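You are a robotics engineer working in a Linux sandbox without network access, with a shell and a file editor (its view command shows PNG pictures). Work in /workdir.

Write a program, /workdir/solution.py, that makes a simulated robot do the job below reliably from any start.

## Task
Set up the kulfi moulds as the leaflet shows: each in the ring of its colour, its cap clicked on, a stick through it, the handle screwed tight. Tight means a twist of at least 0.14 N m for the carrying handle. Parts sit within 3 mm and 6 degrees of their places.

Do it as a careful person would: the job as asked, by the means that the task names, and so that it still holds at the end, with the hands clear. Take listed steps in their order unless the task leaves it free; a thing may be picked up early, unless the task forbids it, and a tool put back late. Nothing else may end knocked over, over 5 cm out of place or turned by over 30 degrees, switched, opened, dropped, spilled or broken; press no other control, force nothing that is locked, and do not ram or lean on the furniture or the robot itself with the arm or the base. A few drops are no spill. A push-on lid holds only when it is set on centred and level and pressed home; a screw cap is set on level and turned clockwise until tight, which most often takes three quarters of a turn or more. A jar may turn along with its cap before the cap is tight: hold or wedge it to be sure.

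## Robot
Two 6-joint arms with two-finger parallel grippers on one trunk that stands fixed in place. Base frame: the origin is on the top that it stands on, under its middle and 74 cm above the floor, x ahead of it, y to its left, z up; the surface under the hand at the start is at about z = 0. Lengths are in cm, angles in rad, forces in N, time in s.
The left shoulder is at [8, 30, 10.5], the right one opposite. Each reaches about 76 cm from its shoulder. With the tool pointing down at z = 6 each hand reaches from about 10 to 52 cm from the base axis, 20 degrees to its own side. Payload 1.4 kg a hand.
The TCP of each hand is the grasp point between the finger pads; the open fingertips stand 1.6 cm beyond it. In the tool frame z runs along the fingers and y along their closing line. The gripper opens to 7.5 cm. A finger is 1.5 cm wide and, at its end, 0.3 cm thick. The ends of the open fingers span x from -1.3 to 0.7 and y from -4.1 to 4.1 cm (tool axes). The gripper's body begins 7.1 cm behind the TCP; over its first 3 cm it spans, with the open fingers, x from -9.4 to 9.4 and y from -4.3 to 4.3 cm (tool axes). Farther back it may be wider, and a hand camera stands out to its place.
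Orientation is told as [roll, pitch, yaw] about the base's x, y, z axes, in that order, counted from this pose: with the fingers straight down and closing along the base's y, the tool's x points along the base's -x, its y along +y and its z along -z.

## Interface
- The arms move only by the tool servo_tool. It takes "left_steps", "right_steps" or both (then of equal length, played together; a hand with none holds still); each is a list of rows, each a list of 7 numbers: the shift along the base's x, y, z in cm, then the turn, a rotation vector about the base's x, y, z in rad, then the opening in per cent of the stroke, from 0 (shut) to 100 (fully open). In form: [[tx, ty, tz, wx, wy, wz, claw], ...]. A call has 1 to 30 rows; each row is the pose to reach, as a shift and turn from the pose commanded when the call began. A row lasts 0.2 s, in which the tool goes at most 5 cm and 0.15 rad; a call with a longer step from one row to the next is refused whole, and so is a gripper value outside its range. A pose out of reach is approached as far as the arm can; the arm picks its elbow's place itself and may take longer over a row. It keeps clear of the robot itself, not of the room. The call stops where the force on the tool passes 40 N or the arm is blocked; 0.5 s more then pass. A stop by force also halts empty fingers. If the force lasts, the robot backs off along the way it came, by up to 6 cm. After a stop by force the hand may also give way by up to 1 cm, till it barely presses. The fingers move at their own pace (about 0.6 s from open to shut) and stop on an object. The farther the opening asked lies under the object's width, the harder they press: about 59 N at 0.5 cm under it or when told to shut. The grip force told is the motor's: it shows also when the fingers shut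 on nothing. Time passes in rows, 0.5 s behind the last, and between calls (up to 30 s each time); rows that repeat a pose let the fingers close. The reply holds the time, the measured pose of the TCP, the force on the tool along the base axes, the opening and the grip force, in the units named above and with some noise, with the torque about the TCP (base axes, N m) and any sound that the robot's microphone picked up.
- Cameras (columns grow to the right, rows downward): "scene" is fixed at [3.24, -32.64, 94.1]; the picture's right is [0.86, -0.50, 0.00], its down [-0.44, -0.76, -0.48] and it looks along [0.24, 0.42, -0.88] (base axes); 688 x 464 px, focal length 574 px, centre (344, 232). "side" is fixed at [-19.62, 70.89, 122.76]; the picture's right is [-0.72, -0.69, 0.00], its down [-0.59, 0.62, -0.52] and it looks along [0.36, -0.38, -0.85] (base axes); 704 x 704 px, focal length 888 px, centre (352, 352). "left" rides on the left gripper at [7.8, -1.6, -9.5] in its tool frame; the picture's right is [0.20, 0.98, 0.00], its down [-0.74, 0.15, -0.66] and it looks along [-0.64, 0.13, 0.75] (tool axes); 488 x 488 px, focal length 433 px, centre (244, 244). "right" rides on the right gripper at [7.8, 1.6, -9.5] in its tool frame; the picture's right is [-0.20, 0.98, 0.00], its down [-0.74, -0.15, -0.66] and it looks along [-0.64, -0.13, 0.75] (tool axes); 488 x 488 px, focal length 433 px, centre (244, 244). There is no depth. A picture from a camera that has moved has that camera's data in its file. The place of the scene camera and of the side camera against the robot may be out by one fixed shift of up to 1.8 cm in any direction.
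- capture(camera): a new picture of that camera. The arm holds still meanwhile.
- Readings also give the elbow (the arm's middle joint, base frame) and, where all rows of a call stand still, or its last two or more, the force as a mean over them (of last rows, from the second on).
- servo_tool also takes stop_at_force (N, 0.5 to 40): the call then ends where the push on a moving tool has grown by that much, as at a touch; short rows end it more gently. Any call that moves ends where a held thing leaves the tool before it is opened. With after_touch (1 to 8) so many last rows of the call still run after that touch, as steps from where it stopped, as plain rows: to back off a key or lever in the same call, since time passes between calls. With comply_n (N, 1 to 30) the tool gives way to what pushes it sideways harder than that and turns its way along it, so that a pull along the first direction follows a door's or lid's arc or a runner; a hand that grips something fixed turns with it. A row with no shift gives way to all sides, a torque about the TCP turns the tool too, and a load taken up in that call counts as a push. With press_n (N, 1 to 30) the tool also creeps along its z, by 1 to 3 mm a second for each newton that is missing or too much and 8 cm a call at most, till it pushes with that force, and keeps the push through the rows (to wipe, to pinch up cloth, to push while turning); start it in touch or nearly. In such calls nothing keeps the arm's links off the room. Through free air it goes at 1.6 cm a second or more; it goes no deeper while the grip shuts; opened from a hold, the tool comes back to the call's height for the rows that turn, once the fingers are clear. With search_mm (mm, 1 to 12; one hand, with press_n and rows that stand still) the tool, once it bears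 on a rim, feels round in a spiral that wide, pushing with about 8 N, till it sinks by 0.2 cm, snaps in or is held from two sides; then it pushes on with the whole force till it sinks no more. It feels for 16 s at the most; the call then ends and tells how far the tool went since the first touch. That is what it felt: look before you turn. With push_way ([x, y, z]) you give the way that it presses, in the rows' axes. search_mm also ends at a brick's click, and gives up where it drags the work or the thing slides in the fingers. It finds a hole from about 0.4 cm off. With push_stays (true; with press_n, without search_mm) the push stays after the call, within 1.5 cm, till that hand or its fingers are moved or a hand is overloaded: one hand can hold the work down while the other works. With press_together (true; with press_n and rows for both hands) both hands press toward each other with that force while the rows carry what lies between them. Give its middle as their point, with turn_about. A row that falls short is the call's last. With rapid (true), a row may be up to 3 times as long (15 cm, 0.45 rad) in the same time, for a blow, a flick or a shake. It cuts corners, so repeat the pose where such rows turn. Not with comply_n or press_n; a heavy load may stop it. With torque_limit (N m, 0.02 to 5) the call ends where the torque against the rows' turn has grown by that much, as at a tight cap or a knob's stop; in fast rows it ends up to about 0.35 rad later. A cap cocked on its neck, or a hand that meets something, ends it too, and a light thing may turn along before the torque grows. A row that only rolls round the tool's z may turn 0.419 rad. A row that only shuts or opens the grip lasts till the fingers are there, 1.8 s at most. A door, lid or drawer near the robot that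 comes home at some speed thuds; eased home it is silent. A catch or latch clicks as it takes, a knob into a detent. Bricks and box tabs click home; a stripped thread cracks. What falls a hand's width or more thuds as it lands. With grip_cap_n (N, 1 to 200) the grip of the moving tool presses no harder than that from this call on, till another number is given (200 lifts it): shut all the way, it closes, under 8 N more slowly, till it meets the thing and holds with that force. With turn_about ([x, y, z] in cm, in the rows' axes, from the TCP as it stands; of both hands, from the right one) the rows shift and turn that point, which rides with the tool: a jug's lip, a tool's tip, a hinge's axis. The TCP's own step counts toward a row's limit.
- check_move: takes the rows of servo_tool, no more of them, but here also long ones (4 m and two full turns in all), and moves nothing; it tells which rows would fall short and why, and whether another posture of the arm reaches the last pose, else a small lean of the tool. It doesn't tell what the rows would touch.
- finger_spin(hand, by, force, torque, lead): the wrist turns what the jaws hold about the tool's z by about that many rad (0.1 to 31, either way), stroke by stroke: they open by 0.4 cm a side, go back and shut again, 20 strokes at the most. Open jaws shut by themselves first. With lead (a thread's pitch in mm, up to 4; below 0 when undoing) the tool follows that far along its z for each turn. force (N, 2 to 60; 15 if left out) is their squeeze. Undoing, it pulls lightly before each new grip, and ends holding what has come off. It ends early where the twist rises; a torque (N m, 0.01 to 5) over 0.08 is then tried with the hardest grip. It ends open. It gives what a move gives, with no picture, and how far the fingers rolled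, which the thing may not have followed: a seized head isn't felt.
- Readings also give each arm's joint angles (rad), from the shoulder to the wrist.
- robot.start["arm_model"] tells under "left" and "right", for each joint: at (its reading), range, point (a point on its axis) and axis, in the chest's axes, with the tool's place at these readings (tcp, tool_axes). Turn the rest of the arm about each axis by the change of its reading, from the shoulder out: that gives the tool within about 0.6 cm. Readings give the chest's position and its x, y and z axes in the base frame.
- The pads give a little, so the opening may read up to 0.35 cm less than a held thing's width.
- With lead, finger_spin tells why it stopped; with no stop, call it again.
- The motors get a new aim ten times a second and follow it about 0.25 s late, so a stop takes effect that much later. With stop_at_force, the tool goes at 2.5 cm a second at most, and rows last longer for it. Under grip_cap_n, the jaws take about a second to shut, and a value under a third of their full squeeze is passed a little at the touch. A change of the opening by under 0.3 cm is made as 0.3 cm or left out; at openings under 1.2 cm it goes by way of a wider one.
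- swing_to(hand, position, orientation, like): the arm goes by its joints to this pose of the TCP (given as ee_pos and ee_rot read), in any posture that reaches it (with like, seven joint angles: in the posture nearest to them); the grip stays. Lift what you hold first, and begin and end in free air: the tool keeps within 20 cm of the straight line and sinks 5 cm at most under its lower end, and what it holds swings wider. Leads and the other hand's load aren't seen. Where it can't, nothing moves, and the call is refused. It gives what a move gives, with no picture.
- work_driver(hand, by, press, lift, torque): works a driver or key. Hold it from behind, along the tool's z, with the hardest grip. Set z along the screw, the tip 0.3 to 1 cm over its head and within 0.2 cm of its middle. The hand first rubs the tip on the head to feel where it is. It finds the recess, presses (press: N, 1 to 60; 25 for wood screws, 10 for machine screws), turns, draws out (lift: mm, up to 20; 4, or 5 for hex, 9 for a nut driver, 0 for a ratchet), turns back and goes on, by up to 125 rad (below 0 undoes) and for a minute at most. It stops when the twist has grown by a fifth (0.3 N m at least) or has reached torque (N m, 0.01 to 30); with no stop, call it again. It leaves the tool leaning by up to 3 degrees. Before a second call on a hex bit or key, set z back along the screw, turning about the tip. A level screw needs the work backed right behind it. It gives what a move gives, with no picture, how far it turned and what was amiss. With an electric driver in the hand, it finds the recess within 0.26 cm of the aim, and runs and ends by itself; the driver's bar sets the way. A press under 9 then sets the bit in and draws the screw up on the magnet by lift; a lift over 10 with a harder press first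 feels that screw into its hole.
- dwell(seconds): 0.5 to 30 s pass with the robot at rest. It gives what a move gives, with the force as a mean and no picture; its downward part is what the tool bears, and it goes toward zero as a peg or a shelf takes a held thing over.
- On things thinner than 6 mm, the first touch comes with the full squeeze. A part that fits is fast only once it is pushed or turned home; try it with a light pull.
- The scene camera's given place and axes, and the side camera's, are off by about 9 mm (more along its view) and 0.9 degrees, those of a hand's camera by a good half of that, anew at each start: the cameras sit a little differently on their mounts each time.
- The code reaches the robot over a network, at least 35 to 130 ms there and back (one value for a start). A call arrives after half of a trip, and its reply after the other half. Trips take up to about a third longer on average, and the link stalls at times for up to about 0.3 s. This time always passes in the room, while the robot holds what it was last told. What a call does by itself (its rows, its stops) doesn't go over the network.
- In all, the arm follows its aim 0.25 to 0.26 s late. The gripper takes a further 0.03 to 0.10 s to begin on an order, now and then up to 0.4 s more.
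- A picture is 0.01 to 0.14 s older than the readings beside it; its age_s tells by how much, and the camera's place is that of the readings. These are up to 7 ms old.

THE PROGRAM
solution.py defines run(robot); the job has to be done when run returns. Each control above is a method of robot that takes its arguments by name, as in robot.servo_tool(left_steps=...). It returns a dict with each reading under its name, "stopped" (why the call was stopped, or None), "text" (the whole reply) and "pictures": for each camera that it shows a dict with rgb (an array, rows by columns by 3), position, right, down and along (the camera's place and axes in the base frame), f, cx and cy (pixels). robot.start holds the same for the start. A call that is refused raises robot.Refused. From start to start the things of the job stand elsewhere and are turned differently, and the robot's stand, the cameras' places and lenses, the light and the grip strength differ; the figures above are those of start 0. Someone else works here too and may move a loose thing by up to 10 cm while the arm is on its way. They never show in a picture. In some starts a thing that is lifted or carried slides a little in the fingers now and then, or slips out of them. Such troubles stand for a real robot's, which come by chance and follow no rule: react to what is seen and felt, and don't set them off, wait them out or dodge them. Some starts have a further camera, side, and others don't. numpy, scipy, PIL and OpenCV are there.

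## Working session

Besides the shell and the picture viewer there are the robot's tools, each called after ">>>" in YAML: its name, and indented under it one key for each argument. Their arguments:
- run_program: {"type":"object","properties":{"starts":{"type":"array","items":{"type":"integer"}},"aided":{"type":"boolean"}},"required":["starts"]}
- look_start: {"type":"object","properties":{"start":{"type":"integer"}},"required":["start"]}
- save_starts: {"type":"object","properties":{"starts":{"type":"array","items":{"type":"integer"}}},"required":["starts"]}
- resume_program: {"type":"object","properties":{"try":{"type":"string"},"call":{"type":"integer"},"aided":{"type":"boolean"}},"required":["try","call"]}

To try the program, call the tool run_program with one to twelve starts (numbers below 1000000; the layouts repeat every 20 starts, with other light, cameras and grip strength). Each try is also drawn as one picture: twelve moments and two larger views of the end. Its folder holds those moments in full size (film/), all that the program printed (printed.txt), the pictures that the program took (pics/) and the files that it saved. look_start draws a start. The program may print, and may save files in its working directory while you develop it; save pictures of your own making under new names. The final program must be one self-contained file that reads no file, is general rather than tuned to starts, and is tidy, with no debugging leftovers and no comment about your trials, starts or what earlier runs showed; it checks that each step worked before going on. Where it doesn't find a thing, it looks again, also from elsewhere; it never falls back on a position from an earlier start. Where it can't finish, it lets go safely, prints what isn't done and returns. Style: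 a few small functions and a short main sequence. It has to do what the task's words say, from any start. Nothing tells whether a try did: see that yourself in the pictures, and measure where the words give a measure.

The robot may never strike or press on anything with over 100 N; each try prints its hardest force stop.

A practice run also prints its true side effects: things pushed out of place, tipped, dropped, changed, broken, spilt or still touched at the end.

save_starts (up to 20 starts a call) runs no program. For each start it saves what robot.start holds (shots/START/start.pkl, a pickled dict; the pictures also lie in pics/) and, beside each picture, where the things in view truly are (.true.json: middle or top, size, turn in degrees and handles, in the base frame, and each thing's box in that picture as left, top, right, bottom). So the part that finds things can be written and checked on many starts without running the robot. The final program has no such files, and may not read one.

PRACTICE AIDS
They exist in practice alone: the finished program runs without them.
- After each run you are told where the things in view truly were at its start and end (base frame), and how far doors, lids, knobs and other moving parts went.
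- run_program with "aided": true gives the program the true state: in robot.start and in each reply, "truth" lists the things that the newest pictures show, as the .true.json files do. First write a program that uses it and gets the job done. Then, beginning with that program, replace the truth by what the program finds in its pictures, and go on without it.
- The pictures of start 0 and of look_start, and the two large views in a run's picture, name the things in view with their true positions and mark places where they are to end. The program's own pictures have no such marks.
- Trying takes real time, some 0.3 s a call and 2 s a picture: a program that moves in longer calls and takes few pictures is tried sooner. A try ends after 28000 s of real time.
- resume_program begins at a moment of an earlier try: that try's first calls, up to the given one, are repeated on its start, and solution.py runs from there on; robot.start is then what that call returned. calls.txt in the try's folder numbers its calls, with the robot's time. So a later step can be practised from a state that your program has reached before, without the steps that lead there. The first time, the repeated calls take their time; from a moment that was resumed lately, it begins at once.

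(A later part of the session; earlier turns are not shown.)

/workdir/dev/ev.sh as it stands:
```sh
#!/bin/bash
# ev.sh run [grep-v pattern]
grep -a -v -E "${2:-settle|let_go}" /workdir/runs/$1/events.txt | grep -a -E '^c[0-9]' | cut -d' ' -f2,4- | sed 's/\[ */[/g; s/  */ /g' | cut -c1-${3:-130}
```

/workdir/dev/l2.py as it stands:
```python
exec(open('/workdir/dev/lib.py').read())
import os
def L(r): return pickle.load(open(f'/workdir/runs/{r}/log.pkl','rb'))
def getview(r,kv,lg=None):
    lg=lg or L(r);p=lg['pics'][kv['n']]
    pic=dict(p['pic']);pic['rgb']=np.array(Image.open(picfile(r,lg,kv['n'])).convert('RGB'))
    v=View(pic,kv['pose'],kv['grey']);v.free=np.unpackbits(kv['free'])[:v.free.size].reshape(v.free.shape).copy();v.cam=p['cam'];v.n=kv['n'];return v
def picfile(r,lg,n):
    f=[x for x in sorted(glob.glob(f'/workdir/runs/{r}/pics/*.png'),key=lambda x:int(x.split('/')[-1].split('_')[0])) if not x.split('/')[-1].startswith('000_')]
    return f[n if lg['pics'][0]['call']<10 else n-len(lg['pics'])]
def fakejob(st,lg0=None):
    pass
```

```bash
cd /workdir && for s in 63 66 72 77 78 54 59 50 62 67 75; do echo == $s; grep -a -o 'the arm would meet[^;]*;\|out of reach[^(]*([^;]*;' runs/032_start$s/events.txt | sed 's/row [0-9]*//g' | sort | uniq -c; done; cat dev/qs.py dev/calls.py dev/off.py; cat dev/xq.py dev/w2.py dev/w3.py | head -220
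```

```text
== 63
== 66
== 72
== 77
     24 out of reach, approached as far as the arm can:  (: the arm would meet the robot's body;
== 78
== 54
      2 out of reach, approached as far as the arm can:  (: the arm would meet the robot's body;
== 59
== 50
== 62
      1 out of reach, approached as far as the arm can:  (: the arm can't take that pose from this posture;
      5 out of reach, approached as far as the arm can:  (: the arm would meet the robot's body;
== 67
      1 out of reach, approached as far as the arm can:  (: the arm would meet the robot's body;
== 75
      6 out of reach, approached as far as the arm can:  (: the arm would meet the robot's body;
exec(open('/workdir/dev/l2.py').read())
r,a,b=sys.argv[1],int(sys.argv[2]),int(sys.argv[3]);lg=L(r)
def Q(o,s):
    P=shift(o[s+'_ee_pos']);P[:3,:3]=Rotation.from_euler('xyz',o[s+'_ee_rot']).as_matrix();return inverse(BASES[s],P@turn(1,np.pi))
for i in range(a-1,min(b,len(lg['calls']))):
    n,k,o=lg['calls'][i]
    if n!='servo_tool': continue
    s='left' if 'left_steps' in k else 'right'
    print(i+1,s[0],len(k[s+'_steps']),np.round(k[s+'_steps'][-1][:3],1),np.round(np.array(k[s+'_steps'][-1][3:6])*57),'q',Q(o,s),o[s+'_ee_pos'],'w',o[s+'_grip_width'],'F',o[s+'_force'],(o['stopped'] or '')[:40],[l[60:160] for l in o['text'].split('\n') if 'reach' in l])
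# calls.py run first last : commanded and reached joints
exec(open('/workdir/dev/l2.py').read())
r,a,b=sys.argv[1],int(sys.argv[2]),int(sys.argv[3]);lg=L(r);c0=lg['states'][0]['call'] if lg['pics'][0]['call']>10 else 0
def Q(o,s):
    P=shift(o[s+'_ee_pos']);P[:3,:3]=Rotation.from_euler('xyz',o[s+'_ee_rot']).as_matrix();return inverse(BASES[s],P@turn(1,np.pi))
prev={}
for i,(n,k,o) in enumerate(lg['calls']):
    for s in('left','right'):
        if s+'_steps' in k:
            q=Q(o,s)
            if a<=i+1+c0<=b: print(i+1+c0,s,len(k[s+'_steps']),'cmd',np.round(k[s+'_steps'][-1][:3],2),np.round(np.array(k[s+'_steps'][-1][3:6])*57,1),'pos',o[s+'_ee_pos'],'dq',np.round((q-prev[s])*1000).astype(int),'F',o[s+'_force'],'T',o[s+'_wrist_torque'])
            prev[s]=q
exec(open('/workdir/dev/l2.py').read())
def ev(*a): pass
def checkpoint(j): pass
def offline(run,k):
    S=pickle.load(open(f'/workdir/runs/{run}/states.pkl','rb'));st=S[k]
    job=Job.__new__(Job);sc=job.scene=Scene();job.corrections=st['corr'];job.missed=[];job.setbacks=Counter()
    sc.stand,sc.spots=st['stand'],st['spots']
    if 'fixtures' in st: st['leaflet'],st['holder']=st['fixtures'][:2],st['fixtures'][2:]
    for n in('boards','leaflet','holder','clutter'): setattr(sc,n,[Solid(*x) for x in st[n]])
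    for p,d in zip(sc.parts,st['parts']): vars(p).update(d)
    job.hands=[]
    for side,d,d0 in zip(('left','right'),st['hands'],S[0]['hands']):
        h=Hand.__new__(Hand);h.side=side;h.nominal=BASES[side];c=h.camera=HandCamera.__new__(HandCamera);c.arm=h;c.mount,c.told,c.grey=d['mount'],d['told'],d['grey']
        h.q,h.width,h.base,h.offset,h.aim,h.opening,h.held,h.lookouts=d['q'],d['width'],d['base'],d['offset'],d['aim'],d['opening'],d['held'],d0['lookouts']
        h.part=None if d['part'] is None else sc.parts[d['part']];h.parking=np.array([1.4 if side=='left' else -1.4,.05,.95,1.4,0,0]);job.hands.append(h)
    return job
def tiltof(P): return np.round(np.arccos(np.clip(abs(P[...,2,2]),0,1))/DEG)


# ---------------------------------------------------------------- development harness
import pickle,time,os,traceback,io,sys,types
np.set_printoptions(precision=2,suppress=True,linewidth=200)
PICS=[];CALLS=[];MARKS=[];VIEWS={};TRUTH={};EVENTS=[]
def ev(*a):
    t=' '.join(str(x) for x in a);EVENTS.append(f"c{len(CALLS)+C0[0]} p{len(PICS)-1} t{NOW[0]:.0f} {t}")
NOW=[0];C0=[0];T0=[0];FAILS=[0];BUDGET=[2650,40]
class Proxy:
    def __init__(s,r): s._r=r;s.start=r.start;s.Refused=r.Refused;s.last=r.start;s.truth(r.start)
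    def truth(s,o):
        for t in o.get('truth') or []:
            if 'stick' not in t['name']: TRUTH[t['name']]=dict(t,at=len(PICS))
        if o.get('truth'): TRUTH['sticks']=[t for t in o['truth'] if 'stick' in t['name']]
    def __getattr__(s,n):
        if n.startswith('__'): raise AttributeError(n)
        def f(**k):
            if NOW[0]-T0[0]>BUDGET[0] or FAILS[0]>BUDGET[1]: raise KeyboardInterrupt('dev budget')
            o=getattr(s._r,n)(**k);CALLS.append((n,k,{a:b for a,b in o.items() if a!='pictures'}));NOW[0]=o.get('time_s',NOW[0])
            if n=='capture':
                p=o['pictures'][k['camera']];p['n']=len(PICS);s.truth(o)
                PICS.append(dict(cam=k['camera'],pic={a:b for a,b in p.items() if a!='rgb'},read={a:b for a,b in s.last.items() if a not in('pictures','truth','text','arm_model')},truth=o.get('truth'),call=len(CALLS)+C0[0]))
            else:
                s.last=o
                extra=[l for l in o['text'].split('\n') if l and not l.startswith(('left_','right_','chest','time_s','left joints','right joints'))]
                if extra or o['stopped']: ev('##',o['stopped'],extra)
            return o
        return f
def keepview(v):
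    n=v.picture.get('n')
    return None if n is None else dict(n=n,pose=v.pose.copy(),grey=v.grey,free=np.packbits(v.free>.5))
_fit=Fit.__init__
def _logfit(s,shape,guess,views,*a,**k):
    _fit(s,shape,guess,views,*a,**k)
    if len(views)==1 and views[0].image.shape[2]==3 and 'n' in views[0].picture:
        v=views[0];name=[n for n,x in globals().items() if x is shape]
        MARKS.append(dict(view=keepview(v),shape=name[0] if name else '?',guess=guess,pose=s.pose,support=s.support,seen=s.seen,uv=v.pixels(apply(s.pose,shape.outline(pos(inv(s.pose)@v.pose))[0])).astype(np.float32)))
Fit.__init__=_logfit
def dumpstate(job):
    sc=job.scene;so=lambda L:[(x.pose,x.half,x.radius,x.least) for x in L]
    return dict(stand=sc.stand,boards=so(sc.boards),leaflet=so(sc.leaflet),holder=so(sc.holder),clutter=so(sc.clutter),spots=sc.spots,parts=[dict(vars(p)) for p in sc.parts],corr=dict(job.corrections),
        hands=[dict(base=h.base,offset=h.offset,q=h.q,aim=h.aim,opening=h.opening,width=h.width,held=h.held,part=None if h.part is None else sc.parts.index(h.part),mount=h.camera.mount,told=h.camera.told,grey=h.camera.grey,lookouts=h.lookouts if not STATES else None) for h in job.hands],time=NOW[0],call=len(CALLS)+C0[0],npic=len(PICS))
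STATES=[]
def checkpoint(job): STATES.append(dumpstate(job))
def save(): pickle.dump(STATES,open('states.pkl','wb'));pickle.dump(dict(pics=PICS,calls=CALLS,marks=MARKS,states=STATES,views=VIEWS),open('log.pkl','wb'));open('events.txt','w').write('\n'.join(EVENTS)+'\n')
def truename(p): return p.shade+{'Mould':' kulfi mould','Cap':' mould cap'}.get(type(p).__name__,'?')
def err(p):
    t=TRUTH.get(truename(p))
    if p.pose is None: return 'NONE'
    return '' if not t else f"e{(p.middle-t['centre']).round(2)} {np.arccos(min(1,p.pose[2,2]))/DEG:.0f}/{t['tilt']:.0f}"
def run(robot):
    robot=Proxy(robot);T0[0]=robot.start['time_s'];t0=time.process_time()
    try: work(robot)
    except BaseException: ev(traceback.format_exc());print(traceback.format_exc()[-(500 if 'dev budget' not in traceback.format_exc() else 30):])
    finally: ev('cpu',round(time.process_time()-t0),'MB',__import__('resource').getrusage(0).ru_maxrss//1024);save()
_map=Scene.map_fixtures
def _m(s,o): VIEWS['survey']=[keepview(v) for v in o.views];_map(s,o)
Scene.map_fixtures=_m
_search=Scene.search
def _s(s,p,o,*a):
    f=_search(s,p,o,*a);ev('search',p,len(o.views),f and round(f.merit,2),f and err(placed(p,f.pose)));return f
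Scene.search=_s
_cal=HandCamera.calibrate
def _c(s,*a):
    r=_cal(s,*a);ev('cal',s.arm.side,pos(r[0]),r[1].round(1),TRUTH.get('kulfi stand',{}).get('centre'));return r
HandCamera.calibrate=_c
def shapename(shape):
    for n,x in list(globals().items()):
        if x is shape: return n
        if isinstance(x,type) and getattr(x,'top',None) is shape: return n+'.top'
    return '?'
def mark(kind,shape,shade,guess,v,slack,f):
    MARKS.append(dict(kind=kind,view=keepview(v),shape=shapename(shape),shade=shade,guess=guess,slack=slack,pose=f.pose,support=f.support,seen=f.seen,merit=getattr(f,'filled',0),uv=v.pixels(apply(f.pose,shape.outline(pos(inv(f.pose)@v.pose))[0])).astype(np.float32)))
    ev(kind,shapename(shape),shade,f'f{getattr(f,"filled",0):.2f} s{f.support:.2f} n{f.seen}',f.x[:3],(f.x[3:6]/DEG).round(1))
Fit.__init__=_fit
_lc=look_closely
def look_closely(shape,shade,guess,views,slack):
    f=_lc(shape,shade,guess,views,slack)
    for view in views: mark('fit',shape,shade,guess,view,slack,f)
    return f
_fs=Scene.fit_stand
def _f(s,view,guess,*a):
    f=_fs(s,view,guess,*a);seated=[p for p in s.moulds+s.caps+s.sticks if p.done]
    shape=Group([RING]*6+[PLATE]+[p.top for p in seated],[*RING_PLACES,(0,0,0)]+[RING_PLACES[p.ring]+p.rest*UP for p in seated])
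    mark('fit',shape,'stand',guess,view,a,f);return f
Scene.fit_stand=_f
def wrap(cls,name,after=None):
    f=getattr(cls,name)
    def g(s,*a,**k):
        r=f(s,*a,**k);ev('.'+name,*(after(s,r,*a) if after else ()));return r
    setattr(cls,name,g)
def tiltof(P): return round(np.arccos(min(1,abs(P[2,2])))/DEG)
wrap(Job,'take',lambda s,r,m,*a:(m.part,m.hand.side,'cost',round(m.cost,1),'tilt',tiltof(m.hand.pose),'w',m.hand.width,'held',pos(inv(m.hand.held))))
wrap(Job,'spot',lambda s,r,h,p,*a:(p,err(p)))
wrap(Job,'find_seat',lambda s,r,h,*a:(h.q,'tilt',tiltof(h.pose)))
wrap(Job,'let_go')
wrap(Job,'watch',lambda s,r,h,p,*a:(pos(s.other(h).pose@s.other(h).camera.mount)-p,))
wrap(Job,'straighten',lambda s,r,m:(m.part,))
wrap(Arm,'settle',lambda s,r,g,p=(0,0,0):(difference(g@shift(p),s.pose@shift(p))*[1,1,1,57,57,57],s.force))
def findstate(robot):
    import glob
    best=(9,);qs=[Arm(robot,side).q for side in('left','right')]
    for f in sorted(glob.glob('/workdir/runs/*/states.pkl'))[::-1][:40]:
        S=pickle.load(open(f,'rb'))
        for st in S:
            e=abs(st['time']-robot.start['time_s'])*.05+max(abs(q-d['q']).max() for q,d in zip(qs,st['hands']))
            if e<best[0]-1e-6: best=(e,S,st,f)
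    ev('state',best[0],best[3],best[2]['time'],robot.start['time_s'])
    if best[0]>.15: raise RuntimeError('no state')
    return best[1:3]
def restore(robot):
    S,st=findstate(robot);C0[0]=st['call'];NOW[0]=st['time']
    job=Job.__new__(Job);job.robot=robot;sc=job.scene=Scene();job.corrections=st['corr'];job.missed=[];job.setbacks=Counter()
    sc.stand,sc.spots=st['stand'],st['spots']
    if 'fixtures' in st: st['leaflet'],st['holder']=st['fixtures'][:2],st['fixtures'][2:]
    for n in('boards','leaflet','holder','clutter'): setattr(sc,n,[Solid(*x) for x in st[n]])
    for p,d in zip(sc.parts,st['parts']): vars(p).update(d)
    job.hands=[]
    for side,d,d0 in zip(('left','right'),st['hands'],S[0]['hands']):
        h=Hand.__new__(Hand);Arm.__init__(h,robot,side);c=h.camera=HandCamera.__new__(HandCamera);c.arm=h;c.mount,c.told,c.grey=d['mount'],d['told'],d['grey']
        h.base,h.offset,h.aim,h.opening,h.held,h.lookouts=d['base'],d['offset'],d['aim'],d['opening'],d['held'],d0['lookouts']
        h.part=None if d['part'] is None else sc.parts[d['part']];h.parking=np.array([1.4 if side=='left' else -1.4,.05,.95,1.4,0,0]);job.hands.append(h)
    return job
def report(job):
    st=TRUTH.get('kulfi stand');out=[]
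    print(len(PICS),'pics',len(CALLS),'calls',round(NOW[0]),'s; not done:',[str(p) for p in job.scene.parts if not p.done])

_nm=next_move
def next_move(job,parts):
    t=time.process_time();move=_nm(job,parts);move and ev('MOVE',len(STATES)-1,'call',STATES[-1]['call'],move.part,move.hand.side,round(move.cost,1),move.goal is not None and pos(move.goal),round(time.process_time()-t,1));return move
_fi=Failed.__init__
def _fail(s,*a): FAILS[0]+=1;ev('FAILED',*a);_fi(s,*a)
Failed.__init__=_fail
def work(robot):
    if robot.start['time_s']>1: job=restore(robot)
    else: job=Job(robot)
    sc=job.scene
    try:
        if sc.spots is None: job.get_ready()
        if not any(p.done for p in sc.caps):
            if not any(p.done for p in sc.moulds): job.lay_out([cap for cap in sc.caps if hemmed_in(job,cap)])
            job.install(sc.moulds);job.lay_out([sc.handle])
        if not any(p.done for p in sc.sticks): job.install(sc.caps)
        job.install(sc.sticks);job.install([sc.handle])
    except Failed as e: print('Stopped:',e)
    finally: checkpoint(job);job.finish();print(len(PICS),'pics',len(CALLS),'calls')
```

```bash
cd /workdir && P='settle|let_go|miss|ready|dipped|enter|fit |spot|press|inspect'; echo 62; dev/ev.sh 032_start62 "$P" 170 | tail -52; echo; echo 75;  dev/ev.sh 032_start75 "$P|search|find_seat" 150 | tail -150 | cut -c1-150 | head -150
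```

```text
62
p101 .find_seat [1.12 0.67 0.84 1.47 0.12 -0.73] tilt 7
p105 FAILED the white cap doesn't go in
p110 .find_seat [1.13 0.69 0.82 1.46 0.1 -0.55] tilt 6
p112 ## None ['heard: snap']
p112 MOVE 15 call 665 blue cap right 4.5 [16. 0.99 0. ] 1.4
p114 .take blue cap right cost 4.5 tilt 40 w 4.96 held [-0.74 0. 1.52]
p115 MOVE 16 call 683 blue cap left 2.5 False 0.1
p117 .take blue cap left cost 2.5 tilt 6 w 5.01 held [-0.35 0. 1.67]
p118 .find_seat [-0.39 0.18 1.48 1.4 0.01 -0.2 ] tilt 6
p120 ## None ['heard: snap']
p123 MOVE 18 call 722 orange stick left 2.1 False 0.2
p125 .take orange stick left cost 2.1 tilt 38 w 0.5 held [-0.3 0. 6.2]
p126 .find_seat [-0.74 -0.65 2.06 1.1 0.11 -0.16] tilt 39
p126 .watch [-12.9 -21.95 7.32]
p130 stick [-0.11 0.04 7.27] [-0.3 -0.3 1.2]
p130 MOVE 19 call 757 blue stick left 2.9 False 0.2
p132 .take blue stick left cost 2.9 tilt 38 w 0.5 held [-0.48 0. 6.16]
p133 .find_seat [-0.24 -0.5 2. 1.05 -0.31 0.39] tilt 39
p133 .watch [-15.74 -20.06 6.86]
p137 stick [-0.02 0.03 7.58] [2.2 -0.3 2. ]
p137 MOVE 20 call 794 green stick right 1.9 False 0.1
p139 .take green stick right cost 1.9 tilt 30 w 0.48 held [-0.43 0. 6.82]
p140 .find_seat [0.97 0.38 1.08 1.12 -0.19 0.46] tilt 30
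p140 .watch [-17.44 22.56 13.68]
p146 stick [-0.07 -0.06 7.34] [2.6 4.8 1.2]
p146 MOVE 21 call 834 white stick right 2.3 False 0.1
p148 .take white stick right cost 2.3 tilt 22 w 0.5 held [-0.4 0. 7.2]
p149 .find_seat [1.04 0.28 1.19 1.24 0.17 -0.26] tilt 22
p149 FAILED no clear way for the arm
p149 FAILED no clear way for the arm
p149 ## None ["left hand out of reach, approached as far as the arm can: row 27 (row 27: the arm can't take that pose from this posture; short by 2.9 cm and 0.105 rad)"]
p149 FAILED the left arm was stopped: out of reach
p149 FAILED no clear way for the arm
p149 FAILED no clear way for the arm
p149 FAILED no clear way for the arm
p149 FAILED no clear way for the arm
p149 FAILED the left hand can't get a view of the white stick
p149 FAILED no clear way for the arm
p149 FAILED no clear way for the arm
p149 FAILED no clear way for the arm
p149 FAILED no clear way for the arm
p149 FAILED no clear way for the arm
p149 FAILED no clear way for the arm
p149 FAILED no clear way for the arm
p149 FAILED no clear way for the arm
p149 FAILED no clear way for the arm
p149 FAILED no clear way for the arm
p149 FAILED no clear way for the arm
p149 FAILED not every stick could be put in its place
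p149 FAILED no clear way for the arm
p149 FAILED no clear way for the arm
p149 cpu 71 MB 253

75
p8 cal left [27.92 15.99 0. ] [3.7 3.5 0.9 1.9 5.5 1.6] None
p14 cal right [27.51 16.02 0. ] [5.1 3.1 0.6 1.8 1.8 4.9] None
p14 cal right [27.92 15.99 0. ] [4.9 3.1 0.5 1.9 1.8 4.9] None
p27 MOVE 0 call 71 green cap right 6.3 [22. -6.01 0.9 ] 1.6
p29 .take green cap right cost 6.3 tilt 29 w 5.0 held [-0.69 0. 1.47]
p30 MOVE 1 call 95 pink mould left 0.6 False 0.2
p32 .take pink mould left cost 0.6 tilt 25 w 4.15 held [-0.17 0. 7.2 ]
p34 MOVE 2 call 126 yellow mould left 0.6 False 0.2
p36 .take yellow mould left cost 0.6 tilt 24 w 4.15 held [-0.2 0. 7.25]
p38 MOVE 3 call 152 white mould left 0.7 False 0.1
p40 .take white mould left cost 0.7 tilt 25 w 4.2 held [-0.19 0. 7.43]
p42 MOVE 4 call 182 blue mould left 0.7 False 0.1
p44 .take blue mould left cost 0.7 tilt 24 w 4.15 held [-0.2 0. 7.34]
p46 MOVE 5 call 211 orange mould left 1.7 False 0.1
p48 .take orange mould left cost 1.7 tilt 24 w 4.1 held [-0.2 0. 7.2]
p50 MOVE 6 call 240 green mould left 1.9 False 0.0
p52 .take green mould left cost 1.9 tilt 14 w 4.1 held [-0.13 0. 7.21]
p57 MOVE 8 call 274 handle left 5.1 [21.72 50.27 1.85] 1.3
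p59 .take handle left cost 5.1 tilt 3 w 0.7 held [1.13 0. 7.63]
p60 MOVE 9 call 289 pink cap left 2.7 False 0.5
p62 .take pink cap left cost 2.7 tilt 6 w 5.0 held [-0.32 0. 1.53]
p64 ## None ['heard: snap']
p64 MOVE 10 call 319 white cap left 2.9 False 0.4
p66 .take white cap left cost 2.9 tilt 0 w 5.03 held [-0.2 0. 1.58]
p68 ## None ['heard: snap']
p68 MOVE 11 call 349 orange cap left 3.0 False 0.3
p70 .take orange cap left cost 3.0 tilt 6 w 5.03 held [-0.32 0. 1.56]
p73 ## None ['heard: snap']
p73 MOVE 12 call 380 green cap left 3.3 False 0.3
p75 .take green cap left cost 3.3 tilt 6 w 5.0 held [-0.37 0. 1.74]
p77 ## None ['heard: snap']
p77 MOVE 13 call 405 yellow cap left 4.5 False 0.2
p78 ## None ["left hand out of reach, approached as far as the arm can: row 3 (row 3: the arm would meet the robot's body; short by 0.7 cm and 0.017 r
p79 ## None ["left hand out of reach, approached as far as the arm can: row 1 (row 1: the arm would meet the robot's body; short by 0.6 cm and 0.0 rad
p79 FAILED the left arm was stopped: out of reach
p79 MOVE 14 call 410 yellow cap left 4.4 False 0.2
p79 ## None ["left hand out of reach, approached as far as the arm can: row 4 (row 4: the arm would meet the robot's body; short by 0.6 cm and 0.017 r
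p80 ## None ["left hand out of reach, approached as far as the arm can: row 1 (row 1: the arm would meet the robot's body; short by 1.8 cm and 0.105 r
p80 FAILED the left arm was stopped: out of reach
p80 MOVE 15 call 414 blue cap left 4.7 False 0.2
p83 .take blue cap left cost 4.7 tilt 7 w 5.0 held [-0.47 0. 1.77]
p85 ## None ['heard: snap']
p85 MOVE 16 call 444 yellow cap left 4.9 False 0.1
p87 ## None ["left hand out of reach, approached as far as the arm can: row 4 (row 4: the arm would meet the robot's body; short by 0.7 cm and 0.017 r
p87 ## None ["left hand out of reach, approached as far as the arm can: row 3 (row 3: the arm would meet the robot's body; short by 0.5 cm and 0.0 rad
p87 .take yellow cap left cost 4.9 tilt 15 w 4.9 held [-0.67 0. 1.42]
p90 ## None ['heard: snap']
p93 MOVE 18 call 491 orange stick left 1.2 False 0.2
p95 .take orange stick left cost 1.2 tilt 29 w 0.5 held [-0.58 0. 6.57]
p96 .watch [-11.1 -23.51 6.68]
p102 stick [-0.02 -0.28 7.49] [0.1 -1. 1.4]
p102 MOVE 19 call 542 blue stick left 0.5 False 0.2
p104 .take blue stick left cost 0.5 tilt 30 w 0.47 held [-0.5 0. 6.49]
p105 .watch [-11.24 -23.35 7.02]
p109 stick [-0.04 -0.05 7.56] [0.2 -0.2 1.1]
p109 MOVE 20 call 583 white stick left 1.5 False 0.1
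p111 .take white stick left cost 1.5 tilt 38 w 0.47 held [-0.38 0. 6.19]
p112 .watch [-15.64 -20.34 6.8 ]
p116 stick [0.05 -0.06 7.42] [-0.8 -0.8 0.7]
p116 MOVE 21 call 622 pink stick left 1.3 False 0.1
p118 .take pink stick left cost 1.3 tilt 30 w 0.5 held [-0.52 0. 6.7 ]
p119 .watch [-27.67 -12.49 8.88]
p125 stick [0.1 -0.02 7.57] [2.5 -0.2 1.9]
p125 MOVE 22 call 664 yellow stick left 1.7 False 0.1
p127 .take yellow stick left cost 1.7 tilt 31 w 0.5 held [-0.3 0. 6.8]
p128 .watch [-11.24 -22.94 7.05]
p132 stick [0.06 -0. 7.57] [1.9 -1. 0.9]
p132 MOVE 23 call 701 green stick right 2.3 False 0.0
p134 .take green stick right cost 2.3 tilt 30 w 0.5 held [-0.43 0. 6.82]
p135 .watch [-25.15 13.51 13.55]
p141 stick [0.36 0.47 8.46] [1.2 3.2 3.7]
p145 MOVE 24 call 745 green cap left 4.3 False 0.1
p147 .take green cap left cost 4.3 tilt 14 w 4.97 held [-0.48 0. 1.62]
p148 .straighten green cap
p152 MOVE 26 call 783 handle left 2.6 False 0.0
p154 .take handle left cost 2.6 tilt 29 w 3.02 held [-0.65 0. 11.15]
p155 .watch [-14.09 -22.13 5.09]
p156 .watch [-11.28 -21.64 29.16]
p158 .watch [-11. -21.79 28.73]
p160 .watch [-10.96 -15.87 32.56]
p162 .watch [-10.96 -15.87 32.56]
p164 .watch [-10.96 -15.87 32.56]
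p166 .watch [-10.97 -21.5 28.52]
p168 .watch [-11.03 -15.93 32.63]
p170 .watch [-11.03 -15.93 32.63]
p172 .watch [-11.03 -15.93 32.63]
p174 .watch [-11.03 -15.93 32.63]
p176 .watch [9.18 -20.21 22.76]
p178 .watch [-13.09 -17.64 22.22]
p180 .watch [9.02 -20.19 22.79]
p181 handle [0.28 -0.12 6.08] [-1.2 0.6 6.4]
p181 turn 50 False [-0.07 0.02 0.02]
p181 FAILED the left hand hasn't got the handle
p211 MOVE 27 call 926 handle left 2.0 False 0.0
p213 FAILED the left hand hasn't got the handle
p247 MOVE 28 call 1004 handle left 3.6 False 0.0
p249 FAILED the left hand hasn't got the handle
p289 MOVE 29 call 1088 handle left 4.2 False 0.0
p291 FAILED the left hand hasn't got the handle
p329 MOVE 30 call 1190 handle right 5.6 False 0.0
p331 FAILED the right hand hasn't got the handle
p364 Traceback (most recent call last):
p364 cpu 309 MB 319
```

```bash
cd /workdir && dev/ev.sh 032_start75 "let_go|xxx" 170 | sed -n '/MOVE 26/,/MOVE 28/p' | cut -c1-140 | grep -v 'fit ? stand' | head -130; cat dev/vm.py
```

```text
p152 MOVE 26 call 783 handle left 2.6 False 0.0
p153 fit HANDLE white f0.87 s0.85 n80 [0.13 0.03 -0.41] [0.4 0.4 0.5]
p153 .spot handle 
p154 fit HANDLE white f0.92 s0.88 n74 [-0.09 0.08 -0.14] [-0.3 -0.3 0.3]
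p154 .spot handle 
p154 .settle [0.09 0.07 0.02 0.02 -0.27 0.07] [0. -0.5 0.7]
p154 .take handle left cost 2.6 tilt 29 w 3.02 held [-0.65 0. 11.15]
p155 fit HANDLE white f0.93 s0.94 n46 [0.22 0.04 -0.18] [0.1 -0. -0.1]
p155 .find_seat [-0.56 -0.36 1.78 1.4 -0.03 0.1 ] tilt 17
p155 .watch [-14.09 -22.13 5.09]
p155 .settle [0.1 0.04 0.09 0.08 0.07 0.05] [0.4 0.1 0. ]
p156 .watch [-11.28 -21.64 29.16]
p157 fit HANDLE white f0.91 s0.80 n113 [0.16 -0.41 -0.12] [0.2 -0.3 -0.4]
p157 fit HANDLE white f0.91 s0.80 n113 [0.16 -0.41 -0.12] [0.2 -0.3 -0.4]
p157 miss [-0.48 -0.26] 1.8 [-0.96 -0.55]
p157 .settle [-0.02 -0.02 -0.32 0.45 0.88 0.01] [-0.4 -1.2 -2.1]
p158 .watch [-11. -21.79 28.73]
p159 fit HANDLE white f0.73 s0.77 n107 [-0.5 -0.45 -0.13] [-0.1 -0.2 0.2]
p159 fit HANDLE white f0.73 s0.77 n107 [-0.5 -0.45 -0.13] [-0.1 -0.2 0.2]
p159 miss [-0.25 -0.38] 1.45 [0.31 0.55]
p159 .settle [0.07 0.07 -0.08 -0.97 -0.11 -0.35] [-1. 0.1 -1.8]
p160 .watch [-10.96 -15.87 32.56]
p161 fit HANDLE white f0.80 s0.67 n121 [0.52 0.45 0.14] [-0. 0.4 0.1]
p161 fit HANDLE white f0.80 s0.67 n121 [0.52 0.45 0.14] [-0. 0.4 0.1]
p161 miss [0.17 0.35] 0.25 [0.94 -0.56]
p161 .settle [0.02 -0.02 -0.08 -0.09 0.1 -0.03] [-0.9 -0.4 -2. ]
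p162 .watch [-10.96 -15.87 32.56]
p163 fit HANDLE white f0.83 s0.63 n126 [-0.09 -0.14 0.01] [0.2 0.2 -0.4]
p163 fit HANDLE white f0.83 s0.63 n126 [-0.09 -0.14 0.01] [0.2 0.2 -0.4]
p163 fit HANDLE white f0.01 s0.51 n104 [0.61 1. 0.66] [-0.4 0.3 0.1]
p163 fit HANDLE white f0.01 s0.51 n104 [0.61 1. 0.66] [-0.4 0.3 0.1]
p163 fit HANDLE white f0.01 s0.52 n102 [-0.7 0.78 0.04] [-0.8 1.4 0.3]
p163 fit HANDLE white f0.01 s0.52 n102 [-0.7 0.78 0.04] [-0.8 1.4 0.3]
p163 fit HANDLE white f0.37 s0.41 n98 [0.13 -0.77 -1.33] [0.3 2.7 -0.2]
p163 fit HANDLE white f0.37 s0.41 n98 [0.13 -0.77 -1.33] [0.3 2.7 -0.2]
p163 fit HANDLE white f0.36 s0.49 n102 [1.06 -0.3 -1.62] [0.2 8.1 -0.2]
p163 fit HANDLE white f0.36 s0.49 n102 [1.06 -0.3 -1.62] [0.2 8.1 -0.2]
p163 fit HANDLE white f0.94 s0.51 n126 [-0.32 -0.9 -1.89] [-0.3 3.5 0.4]
p163 fit HANDLE white f0.94 s0.51 n126 [-0.32 -0.9 -1.89] [-0.3 3.5 0.4]
p163 fit HANDLE white f0.83 s0.63 n126 [-0.18 -0.2 -0.04] [0.2 0.3 -0.3]
p163 fit HANDLE white f0.83 s0.63 n126 [-0.18 -0.2 -0.04] [0.2 0.3 -0.3]
p163 fit HANDLE white f0.93 s0.45 n154 [-1.32 -0.67 -0.18] [0.2 2.2 -0.5]
p163 fit HANDLE white f0.93 s0.45 n154 [-1.32 -0.67 -0.18] [0.2 2.2 -0.5]
p163 fit HANDLE white f0.89 s0.34 n214 [-0.16 -0.68 1.55] [0.2 -1. -0.7]
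p163 fit HANDLE white f0.89 s0.34 n214 [-0.16 -0.68 1.55] [0.2 -1. -0.7]
p163 fit HANDLE white f0.44 s0.31 n208 [-0.73 -0.45 1.6 ] [-0.1 -0.9 0.7]
p163 fit HANDLE white f0.44 s0.31 n208 [-0.73 -0.45 1.6 ] [-0.1 -0.9 0.7]
p163 fit HANDLE white f0.38 s0.45 n52 [0.02 0.37 -0.96] [-0. 0.9 -0. ]
p163 fit HANDLE white f0.38 s0.45 n52 [0.02 0.37 -0.96] [-0. 0.9 -0. ]
p163 fit HANDLE white f0.25 s0.50 n120 [0.5 1.76 1.56] [0.1 4.2 0.5]
p163 fit HANDLE white f0.25 s0.50 n120 [0.5 1.76 1.56] [0.1 4.2 0.5]
p163 miss [-0.08 -0.11] 0.85 [0.07 0.67]
p163 .settle [-0.01 -0.01 -0.41 -0.06 0.08 0.18] [-0.4 -1.1 -1.7]
p164 .watch [-10.96 -15.87 32.56]
p165 fit HANDLE white f0.76 s0.65 n126 [-0.03 0.06 0.03] [0. -0.4 -0.1]
p165 fit HANDLE white f0.76 s0.65 n126 [-0.03 0.06 0.03] [0. -0.4 -0.1]
p165 fit HANDLE white f0.01 s0.53 n94 [-0.89 -0.64 -0.83] [-0.3 0.6 0.1]
p165 fit HANDLE white f0.01 s0.53 n94 [-0.89 -0.64 -0.83] [-0.3 0.6 0.1]
p165 fit HANDLE white f0.01 s0.52 n105 [-0.31 0.9 0.32] [-0.2 1.1 0.1]
p165 fit HANDLE white f0.01 s0.52 n105 [-0.31 0.9 0.32] [-0.2 1.1 0.1]
p165 fit HANDLE white f0.41 s0.38 n128 [1.13 -0.27 -0.56] [0.2 -1.1 -0.1]
p165 fit HANDLE white f0.41 s0.38 n128 [1.13 -0.27 -0.56] [0.2 -1.1 -0.1]
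p165 fit HANDLE white f0.37 s0.43 n116 [-0.81 -0.41 -0.13] [-0.6 1.5 0.5]
p165 fit HANDLE white f0.37 s0.43 n116 [-0.81 -0.41 -0.13] [-0.6 1.5 0.5]
p165 fit HANDLE white f0.94 s0.52 n121 [0.15 -0.5 -1.73] [-0.3 4.3 0.4]
p165 fit HANDLE white f0.94 s0.52 n121 [0.15 -0.5 -1.73] [-0.3 4.3 0.4]
p165 fit HANDLE white f0.77 s0.66 n126 [0.27 0.25 0.17] [0.1 -0.5 -0.2]
p165 fit HANDLE white f0.77 s0.66 n126 [0.27 0.25 0.17] [0.1 -0.5 -0.2]
p165 fit HANDLE white f0.90 s0.46 n165 [-0.24 0.21 0.27] [-0.2 2.6 0.6]
p165 fit HANDLE white f0.90 s0.46 n165 [-0.24 0.21 0.27] [-0.2 2.6 0.6]
p165 fit HANDLE white f0.83 s0.36 n183 [-1.64 -0.82 1.26] [0.2 -3.6 -0.5]
p165 fit HANDLE white f0.83 s0.36 n183 [-1.64 -0.82 1.26] [0.2 -3.6 -0.5]
p165 fit HANDLE white f0.43 s0.28 n207 [-0.08 -0.24 1.69] [-0. -0.9 0. ]
p165 fit HANDLE white f0.43 s0.28 n207 [-0.08 -0.24 1.69] [-0. -0.9 0. ]
p165 fit HANDLE white f0.34 s0.47 n55 [0.56 0.55 -0.91] [-0. 1.5 -0. ]
p165 fit HANDLE white f0.34 s0.47 n55 [0.56 0.55 -0.91] [-0. 1.5 -0. ]
p165 fit HANDLE white f0.14 s0.48 n96 [-0.12 0.4 0.88] [0. 1.7 0.1]
p165 fit HANDLE white f0.14 s0.48 n96 [-0.12 0.4 0.88] [0. 1.7 0.1]
p165 miss [0.03 0.05] 1.12 [0.14 0.52]
p165 ready [0.05 -0.02 6.74] [-1.2 -0.6 -0.4]
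p165 dipped [0.8 -0.56 6.44] [-2.2 1.2 3.4]
p165 enter [0.8 -0.56 6.44] [-2.2 1.2 3.4]
p165 .settle [0.03 -0.01 -0. 0.04 0.05 -0.09] [-0.5 0.6 0.3]
p166 .watch [-10.97 -21.5 28.52]
p167 fit HANDLE white f0.77 s0.77 n109 [-0.05 -0.19 -0.8 ] [0.1 3.7 -0.1]
p167 fit HANDLE white f0.77 s0.77 n109 [-0.05 -0.19 -0.8 ] [0.1 3.7 -0.1]
p167 miss [-0.72 0.31] 2.3 [2.64 3.96]
p167 .settle [0.04 -0.09 0.15 -0.11 -0.05 -0.13] [0. -0.8 -0.6]
p168 .watch [-11.03 -15.93 32.63]
p169 fit HANDLE white f0.76 s0.70 n60 [-0.3 -0.2 -0.01] [0. -0.6 -0. ]
p169 fit HANDLE white f0.76 s0.70 n60 [-0.3 -0.2 -0.01] [0. -0.6 -0. ]
p169 miss [-0.09 -0.14] 0.81 [-0.23 -0.17]
p169 .settle [0.01 0.01 -0.13 0.09 0.53 -0.21] [0.4 0. 0.7]
p170 .watch [-11.03 -15.93 32.63]
p171 fit HANDLE white f0.80 s0.62 n122 [-0.03 -0.01 0.01] [-0.3 0.6 0.5]
p171 fit HANDLE white f0.80 s0.62 n122 [-0.03 -0.01 0.01] [-0.3 0.6 0.5]
p171 fit HANDLE white f0.01 s0.52 n90 [0.34 0.72 0.41] [0.5 -9. -0.1]
p171 fit HANDLE white f0.01 s0.52 n90 [0.34 0.72 0.41] [0.5 -9. -0.1]
p171 fit HANDLE white f0.00 s0.51 n90 [0.55 0.48 -0.09] [-0.2 1.7 0.1]
p171 fit HANDLE white f0.00 s0.51 n90 [0.55 0.48 -0.09] [-0.2 1.7 0.1]
p171 fit HANDLE white f0.42 s0.36 n142 [0.56 -0.29 -0.3 ] [-0.4 -8.4 0.2]
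p171 fit HANDLE white f0.42 s0.36 n142 [0.56 -0.29 -0.3 ] [-0.4 -8.4 0.2]
p171 fit HANDLE white f0.64 s0.51 n99 [1.35 0.39 -1.34] [0. 0. -0.]
p171 fit HANDLE white f0.64 s0.51 n99 [1.35 0.39 -1.34] [0. 0. -0.]
p171 fit HANDLE white f0.92 s0.56 n118 [0.01 -0.55 -1.62] [-0.5 4.7 0.8]
p171 fit HANDLE white f0.92 s0.56 n118 [0.01 -0.55 -1.62] [-0.5 4.7 0.8]
p171 fit HANDLE white f0.79 s0.62 n120 [0.09 0.06 0.07] [-0.2 0.5 0.4]
p171 fit HANDLE white f0.79 s0.62 n120 [0.09 0.06 0.07] [-0.2 0.5 0.4]
p171 fit HANDLE white f0.58 s0.56 n162 [-1.51 -0.54 0.97] [0.1 -1.4 -0.1]
p171 fit HANDLE white f0.58 s0.56 n162 [-1.51 -0.54 0.97] [0.1 -1.4 -0.1]
p171 fit HANDLE white f0.79 s0.41 n179 [-2.55 -1.1 0.94] [-0.4 -4.6 1.3]
p171 fit HANDLE white f0.79 s0.41 n179 [-2.55 -1.1 0.94] [-0.4 -4.6 1.3]
p171 fit HANDLE white f0.55 s0.30 n198 [-0.18 -0.94 1.34] [0. -3.2 -0.1]
p171 fit HANDLE white f0.55 s0.30 n198 [-0.18 -0.94 1.34] [0. -3.2 -0.1]
p171 fit HANDLE white f0.65 s0.51 n34 [-0.37 0.46 -1.15] [-0. -4.5 -0. ]
p171 fit HANDLE white f0.65 s0.51 n34 [-0.37 0.46 -1.15] [-0. -4.5 -0. ]
p171 fit HANDLE white f0.32 s0.52 n68 [-0.86 0.2 -0.51] [0.1 5.3 0.2]
p171 fit HANDLE white f0.32 s0.52 n68 [-0.86 0.2 -0.51] [0.1 5.3 0.2]
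p171 miss [-0.02 -0.03] 0.83 [0.8 -0.16]
p171 ready [0.46 -0.26 7.13] [-0.6 -0.2 1.5]
p171 dipped [1.73 -1.12 6.92] [-1.6 0.9 4. ]
p171 enter [1.73 -1.12 6.92] [-1.6 0.9 4. ]
p171 .settle [0.02 0.03 -0.1 0.26 0.31 -0.13] [-0.1 0.1 -1.8]
p172 .watch [-11.03 -15.93 32.63]
p173 fit HANDLE white f0.87 s0.66 n148 [0.12 -0.47 -1.66] [-0. 9.1 0.1]
p173 fit HANDLE white f0.87 s0.66 n148 [0.12 -0.47 -1.66] [-0. 9.1 0.1]
p173 fit HANDLE white f0.00 s0.52 n122 [-0.33 -0.61 0.27] [-0.3 3.9 0.1]
p173 fit HANDLE white f0.00 s0.52 n122 [-0.33 -0.61 0.27] [-0.3 3.9 0.1]
p173 fit HANDLE white f0.03 s0.47 n120 [-0.52 0.17 0.58] [-0.3 3.5 0.2]
p173 fit HANDLE white f0.03 s0.47 n120 [-0.52 0.17 0.58] [-0.3 3.5 0.2]
# usage: vm.py run pic [pic...]  -> v/m.png
exec(open('/workdir/dev/l2.py').read())
def marked(r,n,lg,k=1.0,mask=False):
    im=np.array(Image.open(picfile(r,lg,n)).convert('RGB'));im=cv2.resize(im,None,fx=k,fy=k,interpolation=cv2.INTER_CUBIC);t=f'{r} p{n}'
    for m,col in zip([m for m in lg['marks'] if m['view'] and m['view']['n']==n],[(255,0,0),(0,255,255),(255,255,0),(255,0,255)]*3):
        for p in (m['uv']+.5)*k-.5:
            if abs(p).max()<5000: cv2.circle(im,tuple(np.round(p).astype(int).tolist()),1,col,-1)
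        t+=f"\n{m['shape']} m{m['merit']:.2f} s{m['support']:.2f}"
        last=m
    if mask and '\n' in t:
        f=np.unpackbits(last['view']['free'])[:488*488].reshape(488,488);f=cv2.resize(f,None,fx=k,fy=k,interpolation=cv2.INTER_NEAREST)
        for c in cv2.findContours(f,cv2.RETR_LIST,cv2.CHAIN_APPROX_SIMPLE)[0]: cv2.polylines(im,[c],True,(0,255,0),1)
    return label(Image.fromarray(im),t)
if __name__=='__main__':
    ims=[];k=float(sys.argv[1]);cols=int(sys.argv[2])
    for a in sys.argv[3:]:
        if 'start' in a: r=a;lg=L(r)
        else: ims.append(marked(r,int(a.rstrip('m')),lg,k,a.endswith('m')))
    w,h=max(i.size[0] for i in ims),max(i.size[1] for i in ims);out=Image.new('RGB',(w*cols,h*((len(ims)-1)//cols+1)))
    for i,im in enumerate(ims): out.paste(im,(i%cols*w,i//cols*h))
    out.save('/workdir/v/m.png')
```

View /workdir/runs/032_start75/film.png

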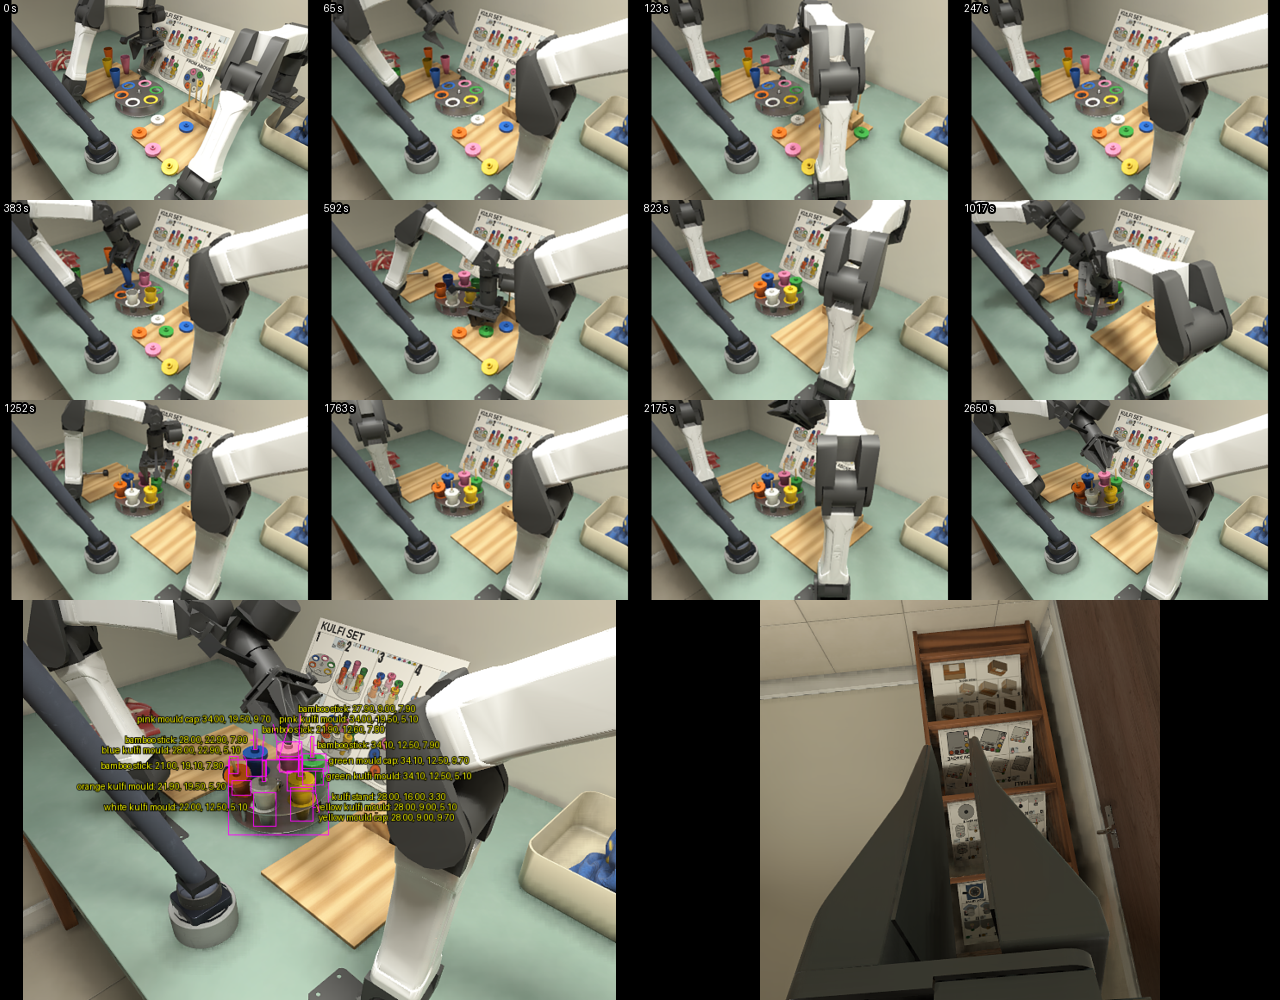

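```bash
cd /workdir && python3 dev/vm.py 1 4 032_start75 156m 157m 158m 159m 160m 161m 162m 163m 180m 181m 182 183; dev/ev.sh 032_start75 "let_go|fit |settle" 170 | sed -n '/MOVE 26/,/MOVE 28/p' | cut -c1-140 | tail -n +28 | head -60
```

```text
p171 enter [1.73 -1.12 6.92] [-1.6 0.9 4. ]
p172 .watch [-11.03 -15.93 32.63]
p173 miss [-1.59 0.62] 2.45 [5.85 8.41]
p174 .watch [-11.03 -15.93 32.63]
p175 miss [-0.35 -0.65] 1.94 [1.89 5.08]
p176 .watch [9.18 -20.21 22.76]
p177 miss [1.16 -0.19] 0.88 [-0.43 -1.25]
p178 .watch [-13.09 -17.64 22.22]
p179 miss [0.35 0.21] 0.01 [-0.84 -3.79]
p180 .watch [9.02 -20.19 22.79]
p181 miss [0.29 0.36] -0.04 [3.04 2.04]
p181 ready [0.16 0.04 7.26] [0.7 0.4 -0.6]
p181 dipped [0.42 -0.08 6.24] [-1.6 0.3 1.8]
p181 enter [0.42 -0.08 6.24] [-1.6 0.3 1.8]
p181 handle [0.28 -0.12 6.08] [-1.2 0.6 6.4]
p181 turn 50 False [-0.07 0.02 0.02]
p181 FAILED the left hand hasn't got the handle
p185 inspect handle 0.3 0.59 [-0.3 -0.2 -0.67]
p185 inspect pink cap 0.71 0.78 [-0.18 -0.01 -0.05]
p185 inspect blue cap 0.73 0.96 [-0.07 -0.01 -0.19]
p185 inspect orange cap 0.36 0.75 [-0.74 -0.5 -0.01]
p185 inspect white cap 0.5 0.97 [-0.03 -0.18 0.05]
p185 inspect yellow cap 0.66 0.78 [-0.09 -0.1 0.02]
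p185 inspect green cap 0.67 0.94 [-0.01 0.08 -0.08]
p195 search orange cap 10 0.04 
p195 search handle 10 0.2 
p205 search orange cap 20 0.26 
p205 search handle 20 0.26 
p211 MOVE 27 call 926 handle left 2.0 False 0.0
p212 .spot handle 
p213 .spot handle 
p213 FAILED the left hand hasn't got the handle
p217 inspect handle 0.31 0.64 [-0.51 -0.08 -0.1 ]
p217 inspect pink cap 0.69 0.83 [-0.26 -0.12 0.13]
p217 inspect blue cap 0.7 0.8 [-0.08 -0.01 -0.15]
p217 inspect orange cap 0.42 0.61 [0.18 0.53 0.32]
p217 inspect white cap 0.46 0.96 [-0.06 -0.24 0.14]
p217 inspect yellow cap 0.7 0.69 [-0.09 -0.1 0.05]
p217 inspect green cap 0.7 0.96 [-0.09 -0.03 0.1 ]
p227 search orange cap 10 0.02 
p227 search handle 10 0.17 
p237 search orange cap 20 0.02 
p237 search handle 20 0.25 
p247 MOVE 28 call 1004 handle left 3.6 False 0.0
```

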